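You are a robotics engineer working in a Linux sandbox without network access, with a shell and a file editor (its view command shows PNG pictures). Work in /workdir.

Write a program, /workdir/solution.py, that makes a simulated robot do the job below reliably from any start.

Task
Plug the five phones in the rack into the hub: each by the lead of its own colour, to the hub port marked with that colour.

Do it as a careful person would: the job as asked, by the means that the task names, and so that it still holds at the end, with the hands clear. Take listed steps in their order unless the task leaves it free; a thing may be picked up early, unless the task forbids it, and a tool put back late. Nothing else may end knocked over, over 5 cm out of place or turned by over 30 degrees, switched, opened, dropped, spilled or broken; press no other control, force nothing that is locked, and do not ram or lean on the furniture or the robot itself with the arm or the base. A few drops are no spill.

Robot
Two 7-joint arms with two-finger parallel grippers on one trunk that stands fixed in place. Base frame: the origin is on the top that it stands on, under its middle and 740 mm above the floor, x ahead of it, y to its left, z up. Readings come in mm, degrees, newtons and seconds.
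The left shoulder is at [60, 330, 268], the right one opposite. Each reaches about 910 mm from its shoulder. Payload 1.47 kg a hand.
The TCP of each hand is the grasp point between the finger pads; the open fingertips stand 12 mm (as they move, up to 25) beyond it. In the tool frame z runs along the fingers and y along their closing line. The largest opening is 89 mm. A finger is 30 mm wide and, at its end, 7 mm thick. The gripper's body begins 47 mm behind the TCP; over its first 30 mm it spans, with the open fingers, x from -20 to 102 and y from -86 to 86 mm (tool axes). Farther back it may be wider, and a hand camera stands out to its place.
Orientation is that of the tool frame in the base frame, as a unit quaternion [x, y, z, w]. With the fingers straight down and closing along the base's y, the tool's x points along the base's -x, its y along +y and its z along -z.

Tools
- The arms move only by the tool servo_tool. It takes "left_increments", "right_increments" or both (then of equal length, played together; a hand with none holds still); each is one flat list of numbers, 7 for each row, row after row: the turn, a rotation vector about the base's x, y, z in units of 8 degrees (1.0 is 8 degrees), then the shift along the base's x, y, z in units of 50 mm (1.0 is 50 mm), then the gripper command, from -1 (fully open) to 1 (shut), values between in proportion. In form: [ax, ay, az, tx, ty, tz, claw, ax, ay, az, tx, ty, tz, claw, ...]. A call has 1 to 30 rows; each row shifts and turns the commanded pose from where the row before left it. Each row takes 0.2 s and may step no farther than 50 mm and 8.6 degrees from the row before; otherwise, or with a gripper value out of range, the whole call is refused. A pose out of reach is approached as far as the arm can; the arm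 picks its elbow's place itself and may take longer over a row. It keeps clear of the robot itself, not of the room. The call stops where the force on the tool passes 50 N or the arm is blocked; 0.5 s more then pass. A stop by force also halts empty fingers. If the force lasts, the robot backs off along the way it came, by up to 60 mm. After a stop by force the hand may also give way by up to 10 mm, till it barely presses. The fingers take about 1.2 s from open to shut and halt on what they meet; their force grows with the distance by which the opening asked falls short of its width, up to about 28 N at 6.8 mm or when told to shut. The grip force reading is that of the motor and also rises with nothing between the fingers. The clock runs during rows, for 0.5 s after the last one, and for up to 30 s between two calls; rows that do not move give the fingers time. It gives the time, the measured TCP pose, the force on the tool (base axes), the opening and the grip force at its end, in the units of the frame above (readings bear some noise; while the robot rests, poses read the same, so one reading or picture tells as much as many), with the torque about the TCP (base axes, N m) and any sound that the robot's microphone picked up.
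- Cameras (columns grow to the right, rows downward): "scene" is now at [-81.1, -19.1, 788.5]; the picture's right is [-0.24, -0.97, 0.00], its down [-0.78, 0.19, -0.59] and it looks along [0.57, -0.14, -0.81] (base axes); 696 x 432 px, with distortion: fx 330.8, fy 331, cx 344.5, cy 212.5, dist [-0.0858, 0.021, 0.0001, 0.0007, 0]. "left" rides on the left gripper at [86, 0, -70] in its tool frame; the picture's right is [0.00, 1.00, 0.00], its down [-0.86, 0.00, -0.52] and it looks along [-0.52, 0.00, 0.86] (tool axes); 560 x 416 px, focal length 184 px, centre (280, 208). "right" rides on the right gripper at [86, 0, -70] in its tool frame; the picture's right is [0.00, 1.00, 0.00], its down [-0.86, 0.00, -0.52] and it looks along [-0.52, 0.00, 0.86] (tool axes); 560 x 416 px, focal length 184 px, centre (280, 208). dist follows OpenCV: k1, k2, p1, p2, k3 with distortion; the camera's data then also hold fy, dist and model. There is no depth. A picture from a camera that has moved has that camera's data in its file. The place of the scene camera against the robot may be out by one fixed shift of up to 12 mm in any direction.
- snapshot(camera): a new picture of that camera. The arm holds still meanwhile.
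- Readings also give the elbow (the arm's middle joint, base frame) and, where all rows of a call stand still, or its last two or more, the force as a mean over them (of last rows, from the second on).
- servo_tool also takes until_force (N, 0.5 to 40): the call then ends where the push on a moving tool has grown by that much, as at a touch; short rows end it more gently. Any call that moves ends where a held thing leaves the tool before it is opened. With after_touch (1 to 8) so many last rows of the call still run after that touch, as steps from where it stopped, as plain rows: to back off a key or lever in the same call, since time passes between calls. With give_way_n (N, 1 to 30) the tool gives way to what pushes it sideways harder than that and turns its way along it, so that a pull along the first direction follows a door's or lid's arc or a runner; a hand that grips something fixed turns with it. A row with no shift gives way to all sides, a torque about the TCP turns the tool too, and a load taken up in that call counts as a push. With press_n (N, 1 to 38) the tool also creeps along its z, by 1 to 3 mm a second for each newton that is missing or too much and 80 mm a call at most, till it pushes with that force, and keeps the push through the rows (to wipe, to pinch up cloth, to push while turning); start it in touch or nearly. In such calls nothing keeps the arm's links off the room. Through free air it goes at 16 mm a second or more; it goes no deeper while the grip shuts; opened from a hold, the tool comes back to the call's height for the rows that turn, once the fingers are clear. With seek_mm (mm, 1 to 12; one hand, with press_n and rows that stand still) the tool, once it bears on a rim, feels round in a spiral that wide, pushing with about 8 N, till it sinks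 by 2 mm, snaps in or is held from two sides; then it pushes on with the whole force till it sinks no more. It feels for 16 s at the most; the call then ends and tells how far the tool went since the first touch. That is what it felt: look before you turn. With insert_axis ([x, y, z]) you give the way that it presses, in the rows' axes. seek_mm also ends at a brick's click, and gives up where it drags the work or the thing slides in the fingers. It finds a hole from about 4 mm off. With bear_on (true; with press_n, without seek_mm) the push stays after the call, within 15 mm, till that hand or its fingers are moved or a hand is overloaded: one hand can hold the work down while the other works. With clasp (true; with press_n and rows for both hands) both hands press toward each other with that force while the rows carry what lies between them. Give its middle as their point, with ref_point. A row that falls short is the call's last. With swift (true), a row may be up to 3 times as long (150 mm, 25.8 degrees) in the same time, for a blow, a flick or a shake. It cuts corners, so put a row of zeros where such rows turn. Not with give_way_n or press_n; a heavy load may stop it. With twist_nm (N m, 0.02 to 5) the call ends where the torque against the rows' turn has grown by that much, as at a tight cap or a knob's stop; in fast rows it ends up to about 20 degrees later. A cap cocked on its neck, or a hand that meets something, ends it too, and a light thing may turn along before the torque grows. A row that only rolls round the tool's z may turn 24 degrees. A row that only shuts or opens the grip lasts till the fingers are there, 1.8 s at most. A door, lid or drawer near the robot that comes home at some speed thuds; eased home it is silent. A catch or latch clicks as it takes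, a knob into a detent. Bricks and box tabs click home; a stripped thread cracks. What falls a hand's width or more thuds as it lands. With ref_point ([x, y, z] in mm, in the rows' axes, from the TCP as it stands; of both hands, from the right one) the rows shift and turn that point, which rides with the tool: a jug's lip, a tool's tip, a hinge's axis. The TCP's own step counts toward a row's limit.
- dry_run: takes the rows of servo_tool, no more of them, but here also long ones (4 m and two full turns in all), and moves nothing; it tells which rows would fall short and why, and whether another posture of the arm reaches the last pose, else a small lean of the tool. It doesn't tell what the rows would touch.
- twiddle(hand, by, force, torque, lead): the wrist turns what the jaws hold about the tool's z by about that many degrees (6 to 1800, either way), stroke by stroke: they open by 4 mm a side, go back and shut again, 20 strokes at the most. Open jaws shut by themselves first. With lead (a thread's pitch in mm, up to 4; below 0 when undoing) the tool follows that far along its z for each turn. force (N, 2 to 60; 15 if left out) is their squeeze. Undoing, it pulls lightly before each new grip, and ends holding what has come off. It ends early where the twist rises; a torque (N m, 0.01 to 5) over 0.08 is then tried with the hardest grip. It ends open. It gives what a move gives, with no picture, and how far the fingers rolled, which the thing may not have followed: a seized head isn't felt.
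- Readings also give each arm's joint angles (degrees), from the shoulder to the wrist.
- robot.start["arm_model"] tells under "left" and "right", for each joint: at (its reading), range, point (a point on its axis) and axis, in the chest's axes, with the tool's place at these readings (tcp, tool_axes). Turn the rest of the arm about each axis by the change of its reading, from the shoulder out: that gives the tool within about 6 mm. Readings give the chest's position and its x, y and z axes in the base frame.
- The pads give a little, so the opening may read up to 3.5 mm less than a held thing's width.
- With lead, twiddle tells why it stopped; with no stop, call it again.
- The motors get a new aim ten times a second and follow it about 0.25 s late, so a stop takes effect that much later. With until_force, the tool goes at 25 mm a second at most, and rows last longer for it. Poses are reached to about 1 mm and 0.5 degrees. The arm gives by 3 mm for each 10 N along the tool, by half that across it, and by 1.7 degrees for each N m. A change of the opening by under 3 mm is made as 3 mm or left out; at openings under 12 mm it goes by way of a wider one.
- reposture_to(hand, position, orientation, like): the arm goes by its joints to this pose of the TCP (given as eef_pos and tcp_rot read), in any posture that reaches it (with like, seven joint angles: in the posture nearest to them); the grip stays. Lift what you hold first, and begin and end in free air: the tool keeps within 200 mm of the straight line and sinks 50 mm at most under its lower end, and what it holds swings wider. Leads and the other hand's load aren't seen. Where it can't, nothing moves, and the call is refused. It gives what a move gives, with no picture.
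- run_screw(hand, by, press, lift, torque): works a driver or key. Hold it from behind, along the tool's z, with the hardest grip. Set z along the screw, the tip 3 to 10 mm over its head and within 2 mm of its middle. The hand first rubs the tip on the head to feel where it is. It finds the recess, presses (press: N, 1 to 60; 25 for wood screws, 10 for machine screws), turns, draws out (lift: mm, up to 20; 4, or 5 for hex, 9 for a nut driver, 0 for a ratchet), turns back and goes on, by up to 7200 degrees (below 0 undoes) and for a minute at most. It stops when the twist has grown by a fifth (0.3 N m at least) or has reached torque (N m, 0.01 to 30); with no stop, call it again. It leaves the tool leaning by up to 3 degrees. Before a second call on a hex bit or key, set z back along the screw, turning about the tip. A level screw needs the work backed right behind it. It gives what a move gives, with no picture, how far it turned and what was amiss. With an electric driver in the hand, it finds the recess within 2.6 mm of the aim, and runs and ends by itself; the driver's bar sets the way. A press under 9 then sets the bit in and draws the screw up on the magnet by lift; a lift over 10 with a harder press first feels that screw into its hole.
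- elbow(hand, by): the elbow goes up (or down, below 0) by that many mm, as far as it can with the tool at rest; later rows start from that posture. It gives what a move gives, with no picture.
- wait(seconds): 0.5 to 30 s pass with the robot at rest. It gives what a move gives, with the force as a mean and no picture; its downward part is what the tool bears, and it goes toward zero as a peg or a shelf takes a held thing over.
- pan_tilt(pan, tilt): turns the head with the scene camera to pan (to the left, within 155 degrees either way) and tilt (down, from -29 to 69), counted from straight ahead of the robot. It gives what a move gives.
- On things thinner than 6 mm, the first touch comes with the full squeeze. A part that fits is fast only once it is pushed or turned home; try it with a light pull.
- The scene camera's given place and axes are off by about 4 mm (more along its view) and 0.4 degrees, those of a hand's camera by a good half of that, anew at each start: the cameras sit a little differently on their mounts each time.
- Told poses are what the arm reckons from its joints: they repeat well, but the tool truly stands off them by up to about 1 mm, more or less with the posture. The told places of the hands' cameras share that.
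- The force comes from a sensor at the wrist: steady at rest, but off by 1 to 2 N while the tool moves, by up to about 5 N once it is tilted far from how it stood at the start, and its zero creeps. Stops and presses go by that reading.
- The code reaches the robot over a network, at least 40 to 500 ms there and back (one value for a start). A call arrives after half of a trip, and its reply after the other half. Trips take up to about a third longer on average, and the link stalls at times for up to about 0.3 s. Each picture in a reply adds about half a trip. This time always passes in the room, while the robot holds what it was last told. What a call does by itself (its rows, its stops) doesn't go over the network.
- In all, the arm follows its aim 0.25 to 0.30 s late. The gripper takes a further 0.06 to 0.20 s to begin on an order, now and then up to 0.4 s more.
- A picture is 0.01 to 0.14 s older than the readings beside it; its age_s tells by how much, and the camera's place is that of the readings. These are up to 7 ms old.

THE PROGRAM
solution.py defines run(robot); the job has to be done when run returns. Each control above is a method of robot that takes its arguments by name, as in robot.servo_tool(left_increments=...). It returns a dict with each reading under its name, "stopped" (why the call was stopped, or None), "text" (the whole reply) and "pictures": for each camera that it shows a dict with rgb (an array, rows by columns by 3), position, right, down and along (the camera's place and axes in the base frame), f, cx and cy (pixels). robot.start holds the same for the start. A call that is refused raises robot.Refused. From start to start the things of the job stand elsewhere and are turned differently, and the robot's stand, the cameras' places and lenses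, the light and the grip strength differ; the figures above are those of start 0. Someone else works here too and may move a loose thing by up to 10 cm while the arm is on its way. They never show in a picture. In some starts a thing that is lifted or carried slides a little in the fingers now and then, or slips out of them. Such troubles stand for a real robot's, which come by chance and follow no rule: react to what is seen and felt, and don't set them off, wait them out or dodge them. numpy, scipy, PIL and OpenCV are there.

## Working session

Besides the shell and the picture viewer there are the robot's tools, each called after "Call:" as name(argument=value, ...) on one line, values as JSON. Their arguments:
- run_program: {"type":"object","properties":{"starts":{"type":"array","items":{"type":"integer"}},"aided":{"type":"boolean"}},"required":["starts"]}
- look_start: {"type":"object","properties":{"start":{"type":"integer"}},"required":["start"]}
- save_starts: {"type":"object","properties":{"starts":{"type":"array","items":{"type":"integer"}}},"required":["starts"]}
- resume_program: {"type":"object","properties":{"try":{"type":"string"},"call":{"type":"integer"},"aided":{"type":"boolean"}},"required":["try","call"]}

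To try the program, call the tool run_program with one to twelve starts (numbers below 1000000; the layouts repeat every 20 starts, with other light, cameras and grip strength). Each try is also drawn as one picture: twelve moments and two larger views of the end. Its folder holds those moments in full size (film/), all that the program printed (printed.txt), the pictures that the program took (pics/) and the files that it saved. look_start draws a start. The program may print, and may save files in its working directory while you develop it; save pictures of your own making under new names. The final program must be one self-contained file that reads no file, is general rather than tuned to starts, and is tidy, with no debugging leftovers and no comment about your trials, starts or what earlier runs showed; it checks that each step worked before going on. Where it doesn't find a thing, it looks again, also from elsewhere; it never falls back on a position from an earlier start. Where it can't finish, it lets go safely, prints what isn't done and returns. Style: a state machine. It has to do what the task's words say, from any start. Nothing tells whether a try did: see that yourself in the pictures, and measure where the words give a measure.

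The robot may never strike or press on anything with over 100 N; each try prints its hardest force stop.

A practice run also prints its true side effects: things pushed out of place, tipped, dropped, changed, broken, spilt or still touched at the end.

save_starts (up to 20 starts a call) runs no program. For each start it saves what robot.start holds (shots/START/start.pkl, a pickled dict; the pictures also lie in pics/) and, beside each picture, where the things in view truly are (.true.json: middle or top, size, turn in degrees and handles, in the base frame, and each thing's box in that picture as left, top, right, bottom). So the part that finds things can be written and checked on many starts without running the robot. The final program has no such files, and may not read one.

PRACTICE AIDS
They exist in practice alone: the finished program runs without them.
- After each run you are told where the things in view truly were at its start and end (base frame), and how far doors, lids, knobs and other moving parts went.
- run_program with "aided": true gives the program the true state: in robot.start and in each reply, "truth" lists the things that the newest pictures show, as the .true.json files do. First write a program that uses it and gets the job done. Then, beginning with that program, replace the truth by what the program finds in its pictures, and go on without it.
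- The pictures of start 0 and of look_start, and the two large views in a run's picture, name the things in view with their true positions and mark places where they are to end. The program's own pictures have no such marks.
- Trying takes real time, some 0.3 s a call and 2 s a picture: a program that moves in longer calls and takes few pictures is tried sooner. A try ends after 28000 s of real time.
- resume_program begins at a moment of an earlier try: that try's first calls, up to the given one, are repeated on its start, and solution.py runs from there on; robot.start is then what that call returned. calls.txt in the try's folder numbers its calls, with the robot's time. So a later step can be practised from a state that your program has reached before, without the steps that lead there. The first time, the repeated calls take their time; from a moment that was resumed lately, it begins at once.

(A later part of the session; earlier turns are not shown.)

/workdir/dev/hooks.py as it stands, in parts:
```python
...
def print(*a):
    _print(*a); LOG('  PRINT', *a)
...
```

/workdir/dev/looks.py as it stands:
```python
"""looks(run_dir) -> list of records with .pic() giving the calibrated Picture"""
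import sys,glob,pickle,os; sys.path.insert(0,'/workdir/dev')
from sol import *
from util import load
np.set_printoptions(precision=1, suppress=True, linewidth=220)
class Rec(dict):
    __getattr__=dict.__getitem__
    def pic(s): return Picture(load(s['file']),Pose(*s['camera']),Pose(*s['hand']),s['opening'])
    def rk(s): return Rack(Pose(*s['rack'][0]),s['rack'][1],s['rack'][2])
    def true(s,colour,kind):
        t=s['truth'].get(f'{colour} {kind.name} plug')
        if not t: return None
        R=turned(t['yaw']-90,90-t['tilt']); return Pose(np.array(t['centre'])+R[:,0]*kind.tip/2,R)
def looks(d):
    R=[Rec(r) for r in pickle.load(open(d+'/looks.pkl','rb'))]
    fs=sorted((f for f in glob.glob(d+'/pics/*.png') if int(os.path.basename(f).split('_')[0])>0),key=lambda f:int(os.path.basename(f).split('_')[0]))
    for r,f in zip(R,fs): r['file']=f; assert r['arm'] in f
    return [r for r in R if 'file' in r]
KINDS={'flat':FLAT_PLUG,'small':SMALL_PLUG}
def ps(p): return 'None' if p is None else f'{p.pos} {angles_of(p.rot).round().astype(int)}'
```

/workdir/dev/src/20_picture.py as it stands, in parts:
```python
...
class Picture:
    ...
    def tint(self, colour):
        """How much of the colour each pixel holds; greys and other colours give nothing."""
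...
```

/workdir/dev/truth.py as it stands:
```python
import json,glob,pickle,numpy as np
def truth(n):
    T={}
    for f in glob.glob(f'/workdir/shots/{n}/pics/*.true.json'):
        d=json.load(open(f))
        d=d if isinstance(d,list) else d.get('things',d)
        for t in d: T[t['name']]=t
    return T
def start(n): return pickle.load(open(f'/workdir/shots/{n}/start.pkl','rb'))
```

```bash
cd /workdir; cut -c1-220 runs/013_start3/log.txt
```

```text
[0 0s] SURVEY  l [461.7 -22.4 334.6] [  33   12    9   86   -2   83 -138]
[10 20s]    rack [385.9  57.2   0. ] [-2  0  0] -2.28 [88.3  0.2 70.5] [386.0, 57.0, 86.0]
[21 43s]    rack [385.8  57.5   0. ] [-2  0  0] -1.99 [84.7  1.9 73.7] [386.0, 57.0, 86.0]
[23 48s]    leads 10 ['blue', 'purple', 'green', 'yellow', 'red']
[23 48s] FIND blue flat r [ 475.7 -354.7  340.2] [ -5 -12   1 111   1  81  -4]
[27 52s]    plug flat [ 626.7 -319.2    9.8] [-180    3    5] 0.06 true [ 626. -318.    9.] [-180    0    0] other [ 349.3 -321.     6.9]
[27 52s] INSPECT blue flat r [ 468.8 -247.7  309.6] [  0 -12  10 116   2  76  10]
[34 66s]    plug flat [ 627.3 -318.     8.6] [-179    1   -2] 0.06 true [ 626. -318.    9.] [-180    0    0] other [ 349.3 -321.     6.9]
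[34 66s] GRIP blue flat r [ 620.9 -319.    53.2] [ -20   33   24  106  -18   45 -168]
[42 85s]    inhand [ -6.8  -0.5 -20.9] [0 0 0] 0.17 true [ -5.8  -0.1 -20.9] [0 1 0] 16.0
[42 85s]    held [ -6.8  -0.  -20.5] [0 2 0] 16.0 True z 51.0
[42 85s] CARRY blue flat r [ 620.2 -318.3   51. ] [ 38  39 -42 105  34  50 158]
[42 85s]    landing [196.5 177.3   0. ] 50.0137433747302
[46 103s] AIM blue flat r [474.3  54.8 163.4] [ 66  24 -27  99  12  60  37]
[47 103s]    rack True [386.8  57.5] -2.20
[49 105s]    inhand [ -6.8  -0.1 -20.9] [0 1 0] 0.12 true [ -6.   -0.5 -20.4] [0 1 0] 16.0
[49 105s] PUSH blue flat r [470.6  53.9 108.1] [ 66  28 -27 103  17  54  34]
[62 119s]    probe [0. 0.] True touch [-3.3  0.2  0. ] end [-10.7  -0.1   0.8] F 0.8:1 -1.3:1 -2.6:2 -3.3:4 -4.0:6 -5.2:8 -5.5:9 -6.3:12 -6.4:14 -7.8:14 -10.7:12
[62 119s] RELEASE blue flat r [439.6  55.7 108.7] [ 69  25 -26 108  15  52  37]
[66 124s]    seated? blue flat True [-0.7 -0.2  0. ] 0.08 true [-0.3  0.1 -0.1]
[66 124s] FIND blue small r [368.8  58.3 169.2] [ 76   9 -26 117   5  55  50]
[71 133s]    rack True [386.9  58.1] -2.48
[71 133s]    plug small [603.9 212.8  -2.8] [-110    0   -7] 0.06 true [605.8 212.7   4. ] [-110    0    0] other None
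[71 133s] INSPECT blue small l [567.7 158.7 209. ] [ 60  18 -46 103  15  64   9]
[78 144s]    plug small [605.7 212.2   2.7] [-110    0   -4] 0.09 true [605.8 212.7   4. ] [-110    0    0] other None
[78 144s] GRIP blue small l [604.8 206.9  47.5] [  34   33  -23  106   18   44 -110]
[84 152s]    inhand [ -8.7  -0.6 -22.4] [0 3 0] 0.19 true [ -8.4  -0.5 -22.2] [0 0 0] 12.4
[84 152s]    held [ -8.7   0.  -21.5] [0 0 0] 12.4 True z 46.2
[84 152s] CARRY blue small l [602.5 204.6  46.2] [  34   33  -22  107   17   44 -108]
[85 158s] AIM blue small l [597.  171.4  74. ] [ 53  36 -42 105  30  51  -6]
[87 160s]    inhand [ -8.7   0.  -22.5] [0 2 0] 0.15 true [ -7.7   0.9 -21.6] [-1  0  0] 12.4
[87 160s]    socket [0. 0.] [None, array([ 0.5, -0.5]), None, array([-1.5,  0.2])]
[87 160s] PUSH blue small l [552.2 139.6  69.6] [ 62  31 -44 113  30  48  -1]
[100 174s]    probe [0. 0.] True touch [-3.1  0.2  0.7] end [-7.9 -0.   0.6] F 0.2:-0 -2.0:0 -3.0:2 -3.1:5 -4.5:7 -5.0:8 -5.9:10 -7.9:9
[100 174s] RELEASE blue small l [524.6 140.1  70.8] [ 66  27 -46 119  27  45   1]
[104 179s]    seated? blue small True [-0.4 -1.3  0. ] 0.09 true [-0.6  0.2  0. ]
[104 179s] FIND purple flat l [454.6 142.3 169.2] [ 82  -4 -56 129  -4  53  26]
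[110 190s]    plug flat [ 362. -359.    9.] [-1  6 -3] 0.07 true [ 362.  -358.1    9. ] [-1  0  0] other [ 639.1 -356.8    9.9]
[110 190s] INSPECT purple flat r [ 480.5 -286.9  309.2] [  0 -11   5 115   1  76   5]
[117 199s]    plug flat [ 361.5 -358.3    8.8] [-1  2  0] 0.05 true [ 362.  -358.1    9. ] [-1  0  0] other [ 639.1 -356.8    9.9]
[117 199s] GRIP purple flat r [ 366.8 -358.1   54. ] [ -4 -10  -1 162   0  28  -3]
[123 208s]    inhand [ -8.4  -0.  -21.6] [0 4 0] 0.13 true [ -7.2   0.  -22. ] [0 0 0] 16.0
[123 208s]    held [ -8.4   0.  -21.4] [0 2 0] 16.0 True z 51.0
[123 208s] CARRY purple flat r [ 369.2 -359.3   51. ] [ -4  -9  -1 161  -1  28  -2]
[123 208s]    landing [196.5 229.3   0. ] 49.5197561746961
[127 224s] AIM purple flat r [479.1 106.2 163.6] [35 30 14 88 -8 63 53]
[128 224s]    rack True [386.2  57.5] -2.25
[130 226s]    inhand [ -8.4  -0.  -20.9] [0 1 0] 0.13 true [ -7.1  -0.3 -21.6] [0 0 0] 16.0
[130 226s] PUSH purple flat r [473.7 106.6 108.2] [35 34 14 91 -7 57 53]
[143 241s]    probe [0. 0.] True touch [-2.1 -0.7 -0.2] end [-10.3   0.1   0.3] F -0.7:-0 -1.4:1 -2.1:3 -2.2:6 -2.4:9 -4.3:8 -5.2:9 -5.4:11 -6.1:12 -7.0:14 -10.3:11
[143 241s] RELEASE purple flat r [443.1 107.7 109.1] [36 30 14 97 -7 55 55]
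[147 246s]    seated? purple flat True [-0.2  0.3  0. ] 0.07 true [ 0.3  0.2 -0.2]
[147 246s] FIND purple small r [373.6 110.5 170. ] [ 39  17  17 106  -6  58  60]
[153 258s]    rack True [386.4  58.6] -2.41
[153 258s]    plug small [613.3 261.9   4.5] [-107    0   12] 0.07 true [613.2 262.6   5.4] [-104    7    0] other None
[153 258s] INSPECT purple small l [573.6 209.5 209.3] [  8  12   6 105  -1  63  14]
[160 270s]    plug small [613.1 262.5   4.2] [-105    7   -4] 0.07 true [613.2 262.6   5.4] [-104    7    0] other None
[160 270s] GRIP purple small l [611.9 256.5  48.5] [ -7  31  16 107 -12  44 -89]
[166 278s]    inhand [ -8.   -0.6 -20.8] [0 9 0] 0.17 true [ -7.5  -0.1 -20.6] [0 8 0] 12.4
[166 278s]    held [ -8.    0.  -20.2] [0 7 0] 12.4 True z 46.1
[166 278s] CARRY purple small l [611.3 254.5  46.1] [ -7  31  16 108 -12  43 -89]
[167 283s] AIM purple small l [600.5 261.8  71.9] [  8  26  -1 110   1  45   4]
[169 285s]    inhand [ -8.1  -0.1 -19.8] [0 8 0] 0.15 true [ -7.7   0.1 -20.4] [-1  8  0] 12.4
[169 285s]    socket [-0.8  0. ] [None, None, None, None]
[169 285s] PUSH purple small l [556.5 227.3  68.4] [ 11  24   0 112   1  51   8]
[185 302s]    probe [0. 0.] True touch [-1.7  0.2 -0.4] end [-8.7  0.   0.3] F 0.3:0 -1.1:1 -1.7:4 -2.5:6 -2.9:8 -3.2:13 -4.1:14 -5.0:15 -5.1:17 -5.2:20 -8.7:17
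[185 302s] RELEASE purple small l [529.3 228.   67.9] [ 11  20   0 118   1  49   9]
[189 307s]    seated? purple small True [-0.9 -2.1  0. ] 0.08 true [-0.7 -0.3 -0.1]
[189 307s] FIND green flat l [458.7 230.6 169.2] [ 12  -7   2 135   0  52  12]
[194 314s]    plug flat [ 359.8 -435.3    3.2] [ 2  7 -3] 0.07 true [ 364. -434.    9.] [0 0 0] other [ 640.2 -433.     9.5]
[194 314s] INSPECT green flat r [ 483.8 -362.4  310.4] [ 25 -12 -26 115  -6  76   0]
[201 323s]    plug flat [ 362.6 -434.1    8.4] [ 0  1 -1] 0.06 true [ 364. -434.    9.] [0 0 0] other [ 640.2 -433.     9.5]
[201 323s] GRIP green flat r [ 369.2 -434.5   53.3] [ 23  -8 -44 158 -12  29 -10]
[207 331s]    inhand [ -7.6   0.  -21.3] [0 2 0] 0.11 true [ -6.4  -0.2 -21.4] [0 0 0] 16.0
[207 331s]    held [ -7.6  -0.  -20.9] [0 0 0] 16.0 True z 51.4
[207 331s] CARRY green flat r [ 370.4 -434.7   51.4] [ 23  -8 -44 158 -12  28 -11]
[207 331s]    landing [196.5 -73.3   0. ] -54.407539106582874
[211 348s] AIM green flat r [480.5 157.7 164. ] [44 38  8 74 -5 68 55]
[212 348s]    rack True [386.3  57.7] -2.40
[214 350s]    inhand [ -7.6  -0.1 -20.2] [0 3 0] 0.13 true [ -6.7  -0.3 -21.3] [0 0 0] 16.0
[214 350s] PUSH green flat r [474.7 158.9 108.3] [44 41  8 79 -6 61 55]
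[230 367s]    probe [0. 0.] True touch [-4.5 -0.4 -0.1] end [-11.6  -0.3   0.2] F 0.8:-0 -1.7:-0 -2.6:1 -3.7:2 -4.5:4 -5.1:6 -5.4:9 -6.1:9 -6.9:10 -7.3:11 -9.4:11 -11.6:9
[230 367s] RELEASE green flat r [443.3 159.3 108.9] [46 37  8 86 -6 58 58]
[234 372s]    seated? green flat True [-0.7 -0.4  0. ] 0.10 true [-0.1  0.1 -0.1]
[234 372s] FIND green small r [374.2 161.9 170.6] [49 25 10 94 -5 62 63]
[238 376s]    rack True [388.2  56.5] -2.39
[238 376s]    plug small [605.8  -7.3   3.8] [108 -22   4] 0.08 true [606.2  -6.6   5.4] [103   7   0] other None
[238 376s] INSPECT green small r [560.5  46.9 209.5] [34 33  5 75 -3 73 39]
[245 388s]    plug small [606.5  -6.9   4.6] [104   8   2] 0.07 true [606.2  -6.6   5.4] [103   7   0] other None
[245 388s] GRIP green small r [604.5  -0.4  49.7] [ 19  45  17  83 -14  54 -64]
[251 396s]    inhand [ -7.7  -0.7 -20.4] [ 0 10  0] 0.14 true [ -7.4  -0.2 -20.2] [0 8 0] 12.4
[251 396s]    held [ -7.7  -0.  -20.9] [0 8 0] 12.4 True z 44.7
[251 396s] CARRY green small r [603.3   0.5  44.7] [ 19  46  16  84 -15  53 -64]
[252 401s] AIM green small r [593.1  13.9  72.8] [35 41 -2 84  2 55 34]
[254 403s]    inhand [ -7.7  -0.  -20.9] [0 8 0] 1.00 true [ -8.   -0.  -21.1] [0 7 0] 12.8
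[254 403s]    socket None [array([2.2, 0.5]), array([2. , 0.5]), None, None]
[254 403s] PUSH green small r [552.4  49.4  68.7] [35 44  1 78  5 64 36]
[266 417s]    probe [0. 0.] False touch [-2.7 -0.5  0.1] end [-3.3 -0.8  0.7] F 0.4:0 -1.3:1 -2.7:3 -2.8:5 -2.9:8 -3.1:10 -3.3:12
[277 428s]    probe [ 0.5 -0.2] True touch [-3.3  0.2  0.5] end [-9.6  1.1  0.9] F -2.8:1 -3.3:5 -3.6:6 -3.8:10 -5.4:10 -5.8:11 -7.1:12 -9.6:12
[277 428s] RELEASE green small r [523.   52.1  68.7] [37 40  1 86  5 61 38]
[281 434s]    seated? green small True [-2.1  0.5  0. ] 0.19 true [-2.1  1.5 -0.1]
[281 434s] FIND yellow flat r [453.8  54.7 170. ] [ 43  18   1 103   0  58  48]
[285 440s]    plug flat [ 357.4 -282.8    6.9] [ 1  5 -3] 0.06 true [ 359. -282.    9.] [0 0 0] other [ 635.6 -280.3   11.8]
[285 440s] INSPECT yellow flat r [ 478.5 -210.5  309.5] [ 26  -9 -10 113  -2  75  17]
[292 449s]    plug flat [ 358.1 -282.1    8.6] [ 1  1 -2] 0.06 true [ 359. -282.    9.] [0 0 0] other [ 635.6 -280.3   11.8]
[292 449s] GRIP yellow flat r [ 364.6 -282.2   53.7] [ 25 -10 -18 161  -6  28  13]
[301 460s]    inhand [ -7.5  -0.  -21.6] [0 1 0] 0.12 true [ -6.4  -0.4 -21.5] [0 1 0] 16.0
[301 460s]    held [ -7.5   0.  -21.8] [0 1 0] 16.0 True z 50.6
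[301 460s] CARRY yellow flat r [ 365.3 -282.5   50.6] [ 25 -10 -17 162  -6  27  13]
[301 460s]    landing [ 230.4 -248.6    0. ] -42.389129566000946
[305 474s] AIM yellow flat r [472.9 -51.2 164.2] [ 21  10  13 116  -3  54  38]
[306 474s]    rack True [385.6  56.5] -1.81
[308 477s]    inhand [ -7.5  -0.5 -22. ] [ 0 -5  0] 0.14 true [ -7.1  -0.5 -22. ] [0 1 0] 16.0
[308 477s] PUSH yellow flat r [467.3 -50.  109.9] [ 22  14  13 120  -4  46  39]
[324 494s]    probe [0. 0.] True touch [-2.2 -0.1 -0.1] end [-10.8   0.8  -0.1] F -0.3:0 -1.8:1 -2.2:5 -3.1:5 -3.7:7 -4.2:11 -5.5:10 -5.9:13 -6.9:14 -7.0:17 -10.8:12
[324 494s] RELEASE yellow flat r [436.3 -48.1 109.1] [ 23  11  14 125  -3  46  40]
[328 499s]    seated? yellow flat False [0. 0. 0.] 1.00 true [ 0.1  0.7 -0.1]
[328 499s]   PRINT Setback in RELEASE: the plug did not stay in
[328 499s] RECOVER yellow flat r [365.3 -46.4 169.6] [ 25  -6  18 134   2  52  43]
[329 501s] FIND yellow flat r [366.  -46.2 169.8] [ 25  -6  18 134   2  52  43]
[333 505s]    plug small [ 632.8 -189.4    4.5] [132  -5   4] 0.06 true [ 632.7 -189.4    4. ] [131   0   0] other None
[333 505s] INSPECT yellow flat r [468.4  19.9 308.8] [26 12 17 90 -4 79 43]
[340 518s]    plug small [ 632.9 -189.4    4. ] [131   1   2] 0.07 true [ 632.7 -189.4    4. ] [131   0   0] other None
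[340 518s] GRIP yellow flat r [ 629.2 -184.5   49.6] [   2   36   15   99  -12   47 -109]
[344 525s]    held [ -8.2   0.  -21.2] [0 1 0] 12.4 False z 25.1
[344 525s] PUT_DOWN yellow flat r [ 627.8 -183.    25.1] [   2   38   14   99  -13   44 -108]
[346 532s]   STOP stopped in row 14 (right hand): the held thing left the tool; the commanded pose is now the measured one
[346 532s]   HEARD thud
[346 532s]   PRINT Setback in PUT_DOWN: the right arm was held up
[346 532s] RECOVER yellow flat r [ 520.1 -287.8  373. ] [-16 -20  12 120  24  61 -49]
[347 534s] FIND yellow flat r [ 520.2 -287.8  373. ] [-16 -20  12 120  24  61 -49]
[351 538s]    plug small [ 529.4 -250.3   16.1] [-3 -5  9] 0.10 true [ 523.6 -251.    11.6] [140  28   0] other None
[351 538s] INSPECT yellow flat r [468.5  18.4 309.5] [ -1  16  49  89 -12  80  49]
[358 550s]    plug small [ 529.8 -252.6   12.4] [ 19 -18  73] 0.24 true [ 523.6 -251.    11.6] [140  28   0] other None
[358 550s] GRIP yellow flat r [ 535.2 -251.8   58. ] [-24  21  34 125 -19  39   6]
[365 560s]    held [ -8.1   0.  -17.6] [  0 -18   0] 7.6 False z 30.0
[366 560s]   PRINT aborted
[366 560s]   PRINT real 992 cpu 23 sim 560
[366 560s]   PRINT calls 366 probes 8
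```

```bash
cd /workdir && cut -c1-220 runs/013_start5/log.txt
```

```text
[0 0s] SURVEY  l [390.6 -28.5 388.3] [  40    3    7   87    0   90 -132]
[10 17s]    rack [401.2  82.5   0. ] [-10   0   0] -9.93 [83.2  2.3 70. ] [401.0, 83.0, 86.0]
[21 38s]    rack [401.1  82.5   0. ] [-10   0   0] -10.15 [82.3 -2.1 68.8] [401.0, 83.0, 86.0]
[23 44s]    leads 10 ['blue', 'purple', 'green', 'yellow', 'red']
[23 44s] FIND blue flat r [ 474.1 -348.1  339.4] [-21 -13  16 112   4  81  -6]
[27 48s]    plug flat [ 626.6 -313.6   12.1] [179  -4   4] 0.03 true [ 628.  -312.9    9. ] [179   0   0] other [ 349.6 -306.4    9. ]
[27 48s] INSPECT blue flat r [ 468.7 -241.9  310.1] [-18 -13  27 116   6  76   7]
[34 59s]    plug flat [ 628.7 -313.2    9.2] [179   2  -2] 0.05 true [ 628.  -312.9    9. ] [179   0   0] other [ 349.6 -306.4    9. ]
[34 59s] GRIP blue flat r [ 623.3 -312.7   54.5] [ -23   34   29  104  -22   47 -163]
[40 66s]    inhand [ -7.9  -0.3 -21.5] [0 1 0] 0.19 true [ -7.    0.4 -22. ] [0 0 0] 16.0
[40 66s]    held [ -7.9  -0.  -21.5] [0 2 0] 16.0 True z 51.0
[40 66s] CARRY blue flat r [ 621.  -313.5   51. ] [ -24   34   29  106  -22   46 -163]
[40 66s]    landing [196.5 177.3   0. ] 41.84936002207555
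[44 82s] AIM blue flat r [490.   66.2 164. ] [ 23  27  23  94 -12  61  60]
[45 82s]    rack True [401.4  82.6] -10.20
[47 84s]    inhand [ -7.9  -0.1 -21.5] [ 0 -2  0] 0.12 true [ -6.9   0.1 -21.5] [1 0 0] 16.0
[47 84s] PUSH blue flat r [485.3  67.7 110.1] [ 22  31  24  97 -13  56  61]
[64 98s]    probe [0. 0.] True touch [-1.5 -0.6 -0.5] end [-10.6  -0.1  -0.2] F 0.1:0 -1.3:2 -1.5:3 -1.8:7 -3.1:7 -3.6:8 -3.9:10 -4.7:11 -5.2:12 -6.0:14 -7.8:13 -10.6:13
[64 98s] RELEASE blue flat r [455.3  73.  108.8] [ 24  28  25 102 -13  54  64]
[68 102s]    seated? blue flat True [-0.  -0.9  0. ] 0.06 true [ 0.7 -0.1 -0.2]
[68 102s] FIND blue small r [386.1  85.1 169.4] [ 26  16  28 109  -9  57  68]
[73 112s]    rack True [402.   82.1] -9.65
[73 112s]    plug small [645.7 203.6   6.2] [-122   -1   -3] 0.05 true [645.1 204.    4. ] [-122    0    0] other None
[73 112s] INSPECT blue small l [605.3 153.3 209.8] [ 53  26 -43  92  19  69   6]
[80 122s]    plug small [645.9 203.8   3.9] [-122    2    1] 0.06 true [645.1 204.    4. ] [-122    0    0] other None
[80 122s] GRIP blue small l [642.7 198.9  47.9] [  27   38  -17   96   14   48 -118]
[86 129s]    inhand [ -8.6  -0.2 -21.1] [0 3 0] 0.12 true [ -8.1   0.2 -21.9] [0 0 0] 12.5
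[86 129s]    held [ -8.6   0.  -21. ] [0 3 0] 12.5 True z 44.9
[86 129s] CARRY blue small l [640.6 197.4  44.9] [  27   38  -17   97   14   47 -118]
[87 135s] AIM blue small l [626.1 168.3  73.5] [ 47  40 -38  97  29  54 -12]
[89 136s]    inhand [ -8.6  -0.1 -20.9] [0 0 0] 0.16 true [ -8.5   0.6 -21.4] [0 1 0] 12.9
[89 136s]    socket [-1.  -0.5] [None, array([-0.5,  0.5]), None, array([ 0. , -0.8])]
[89 136s] PUSH blue small l [576.7 141.2  69.9] [ 53  35 -38 104  27  53  -7]
[102 148s]    probe [0. 0.] True touch [-0.5 -0.  -0. ] end [-7.2  0.1  0.6] F 0.6:1 -0.5:3 -1.0:4 -1.6:9 -2.1:11 -2.8:12 -3.4:15 -5.5:12 -7.2:14
[102 148s] RELEASE blue small l [551.3 145.1  69.5] [ 57  31 -40 111  26  51  -7]
[106 153s]    seated? blue small True [ 0.2 -1.2  0. ] 0.08 true [ 0.2 -1.3 -0.1]
[106 153s] FIND purple flat l [481.9 156.3 169.6] [ 70   2 -48 125   2  54  11]
[111 160s]    plug flat [ 361.1 -345.     9.9] [-1  7 -3] 0.05 true [ 363.  -345.1    9. ] [-1  0  0] other [ 638.7 -352.2    8.5]
[111 160s] INSPECT purple flat r [ 479.  -280.5  309.8] [ 14 -11  -6 116  -1  76   8]
[118 168s]    plug flat [ 362.6 -345.1    8.9] [-1  0 -1] 0.05 true [ 363.  -345.1    9. ] [-1  0  0] other [ 638.7 -352.2    8.5]
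[118 168s] GRIP purple flat r [ 368.7 -345.5   53.3] [ 10 -10 -13 161  -4  29   2]
[124 175s]    inhand [ -7.6  -0.  -21.5] [0 0 0] 0.13 true [ -6.5  -0.4 -21.9] [0 0 0] 16.0
[124 175s]    held [ -7.6   0.  -22. ] [ 0 -1  0] 16.0 True z 50.9
[124 175s] CARRY purple flat r [ 369.5 -344.9   50.9] [  9  -9 -13 161  -4  27   2]
[124 175s]    landing [196.5 229.3   0. ] 42.352578576987
[128 192s] AIM purple flat r [498.8 118.6 165.3] [41 34  6 80 -4 66 57]
[129 192s]    rack True [401.3  82.2] -10.57
[131 194s]    inhand [ -7.6  -0.1 -20.7] [0 0 0] 0.15 true [ -7.2  -0.  -22. ] [ 0 -1  0] 16.0
[131 194s] PUSH purple flat r [493.7 117.9 110.1] [42 36  6 86 -4 57 59]
[146 207s]    probe [0. 0.] True touch [-2.3 -0.5  0.2] end [-10.7   0.2   0.1] F 0.3:-0 -1.3:0 -2.1:2 -2.3:4 -2.4:6 -4.2:6 -4.4:8 -5.7:9 -5.9:10 -6.2:12 -7.0:13 -10.7:11
[146 207s] RELEASE purple flat r [463.4 123.9 109.9] [44 33  6 92 -5 55 62]
[150 212s]    seated? purple flat True [-0.6 -0.2  0. ] 0.05 true [0.3 0.4 0.1]
[150 212s] FIND purple small r [394.2 136.4 169.4] [47 23  8 97 -4 61 68]
[156 223s]    rack True [401.3  81.3] -9.86
[156 223s]    plug small [650.5 256.1   4.2] [-112    5   -8] 0.05 true [650.7 255.8   5.4] [-112    7    0] other None
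[156 223s] INSPECT purple small l [612.9 206.8 210.5] [11 19  2 95 -1 66 13]
[163 232s]    plug small [651.3 256.5   4.3] [-112    7   -1] 0.06 true [650.7 255.8   5.4] [-112    7    0] other None
[163 232s] GRIP purple small l [649.3 250.6  49. ] [ -6  38  17  96 -14  48 -95]
[169 239s]    inhand [ -8.7  -0.4 -20.3] [0 9 0] 0.17 true [ -8.    0.  -20.4] [-1  7  0] 12.5
[169 239s]    held [ -8.7  -0.  -19.9] [0 7 0] 12.5 True z 45.8
[169 239s] CARRY purple small l [647.8 249.3  45.8] [ -6  38  17  97 -14  48 -95]
[170 243s] AIM purple small l [641.5 253.4  71. ] [ 9 33 -1 99  1 49 -3]
[172 246s]    inhand [ -9.    0.1 -17.7] [ 0 20  0] 0.18 true [ -7.6   0.7 -20.1] [-1  7  0] 12.5
[172 246s]    socket [ 0.2 -0.2] [None, None, None, None]
[172 246s] PUSH purple small l [593.2 226.9  67. ] [ 11  30   0 102   0  55   1]
[183 257s]    probe [0. 0.] True touch [-0.9  0.2  0.3] end [-7.3  0.5  0.9] F 0.1:2 -0.9:4 -1.3:6 -2.1:8 -2.5:9 -3.7:12 -4.4:14 -7.3:11
[183 257s] RELEASE purple small l [567.3 231.8  67.9] [ 11  26   0 108   0  53   1]
[187 261s]    seated? purple small True [0.9 0.  0. ] 0.06 true [ 0.3  0.4 -0.1]
[187 261s] FIND green flat l [498.3 245.  171. ] [ 11  -1   0 128   0  53   1]
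[192 267s]    plug flat [ 360.7 -421.    10.8] [ 0 15 -3] 0.05 true [ 362.  -421.1    9. ] [-1  0  0] other [ 637.7 -428.2    9.2]
[192 267s] INSPECT green flat r [ 477.6 -355.7  309.5] [ 36 -15 -35 116  -9  76   4]
[199 275s]    plug flat [ 361.8 -420.9    9.1] [-1  1  0] 0.04 true [ 362.  -421.1    9. ] [-1  0  0] other [ 637.7 -428.2    9.2]
[199 275s] GRIP green flat r [ 368.  -420.8   54.9] [ 35 -12 -55 158 -20  31   0]
[206 284s]    inhand [ -7.9   0.  -20.8] [0 0 0] 0.13 true [ -7.4   0.4 -20.7] [0 0 0] 16.0
[206 284s]    held [ -7.9  -0.  -20.8] [0 1 0] 16.0 True z 50.7
[206 284s] CARRY green flat r [ 369.4 -420.7   50.7] [ 36 -11 -56 158 -18  29  -2]
[206 284s]    landing [196.5 -73.3   0. ] -61.86185307730552
[208 293s]   PRINT Setback in CARRY: the right arm was held up
[208 293s] RECOVER green flat r [546.4  44.3 369.4] [ 53  50 -14  24 -19 112  95]
[209 294s] PUT_DOWN green flat r [551.1  36.1 374.5] [ 52  48 -13  26 -20 111  95]
[216 318s] FIND green flat r [ 354.3 -348.   170.1] [ 23 -34 -26 155 -16  58  10]
[220 321s]    plug flat [ 343.8 -348.3   13.2] [ 0 18 -3] 0.06 true [ 345.8 -348.    12.4] [ 0 16  0] other [ 613.  -348.5   12.4]
[220 321s] INSPECT green flat r [ 474.8 -277.4  309.8] [ 32 -13 -22 116  -5  76  12]
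[227 329s]    plug flat [ 344.8 -348.2   11.8] [ 0 15  0] 0.06 true [ 345.8 -348.    12.4] [ 0 16  0] other [ 613.  -348.5   12.4]
[227 329s] GRIP green flat r [ 350.9 -347.9   56.8] [ 26 -16 -34 164 -18  31   9]
[233 337s]    inhand [ -7.5   0.  -18.8] [ 0 13  0] 0.14 true [ -6.9   0.5 -18. ] [ 1 15  0] 16.0
[233 337s]    held [ -7.5  -0.  -17.7] [ 0 15  0] 16.0 True z 50.3
[233 337s] CARRY green flat r [ 351.8 -348.4   50.3] [ 27 -14 -34 164 -16  29   8]
[233 337s]    landing [196.5 -73.3   0. ] -61.86185307730552
[235 345s]   PRINT Setback in CARRY: the right arm was held up
[235 345s] RECOVER green flat r [545.5  46.8 369.6] [ 50  51   0  22 -31 114  97]
[237 346s]   PRINT aborted
[237 346s]   PRINT real 578 cpu 16 sim 346
[237 346s]   PRINT calls 237 probes 4
```

View /workdir/runs/013_start3/film.png

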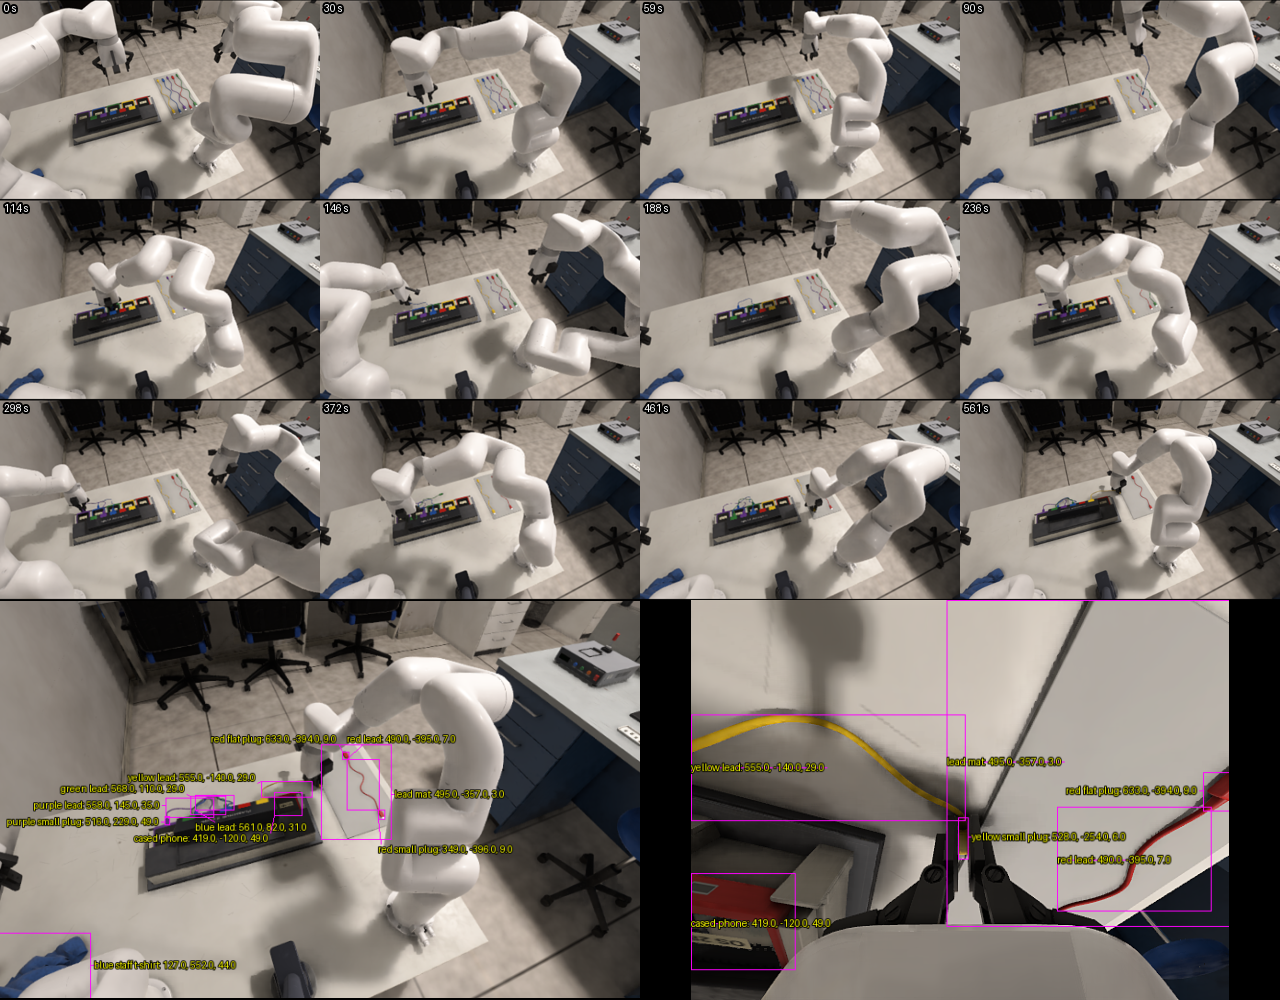

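```bash
cd /workdir && cat > dev/t11.py <<'EOF'
from looks import *
R=looks('runs/013_start3'); R5=looks('runs/013_start5')
sel=[r for r in R if r.n in (66,104,281,328,254,169,87)]+[r for r in R5 if r.n in (172,)]
ims=[]
for r in sel:
    p=r.pic(); im=p.data['rgb'][130:330,170:390,::-1]
    t=np.clip(p.tint(r.job[0])[130:330,170:390]*4,0,255).astype(np.uint8)
    ims.append(cv2.resize(np.vstack([im,np.dstack([t]*3)]),None,fx=1.8,fy=1.8,interpolation=cv2.INTER_CUBIC)); print(r.n,r.job,r.where)
cv2.imwrite('/tmp/m.png',np.vstack([np.hstack(ims[:4]),np.hstack(ims[4:8])]))
import truth
m=truth.start(3)['arm_model']['right']
print(m)
EOF
python dev/t11.py
```

```text
66 ('blue', 'flat') ['release', 'run', 'run']
87 ('blue', 'small') ['look_at_hold', 'aim']
104 ('blue', 'small') ['release', 'run', 'run']
169 ('purple', 'small') ['look_at_hold', 'aim']
254 ('green', 'small') ['look_at_hold', 'aim']
281 ('green', 'small') ['release', 'run', 'run']
328 ('yellow', 'flat') ['release', 'run', 'run']
172 ('purple', 'small') ['look_at_hold', 'aim']
{'at': [-59.64, -24.2, 21.11, 119.1, 8.55, 83.72, 138.84], 'range': [[-175.0, 175.0], [-116.0, 118.0], [-175.0, 175.0], [-3.0, 181.0], [-175.0, 175.0], [-95.0, 178.0], [-175.0, 175.0]], 'point': [[60.0, -330.0, 0.0], [60.0, -330.0, 0.0], [-0.7, -226.4, 267.3], [38.2, -255.4, 287.4], [308.3, -476.4, 326.1], [308.3, -476.4, 326.1], [365.5, -526.4, 229.1]], 'axis': [[0.0, 0.0, 1.0], [0.8629, 0.5055, 0.0], [-0.2072, 0.3536, 0.9122], [0.6389, 0.755, -0.1476], [0.7481, -0.6544, -0.1095], [0.6584, 0.7527, 0.0002], [0.0001, 0.0002, -1.0]], 'slides': [False, False, False, False, False, False, False], 'tcp': [365.5, -526.4, 79.3], 'tool_axes': [[-1.0, 0.0003, -0.0001], [0.0003, 1.0, 0.0002], [0.0001, 0.0002, -1.0]]}
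```

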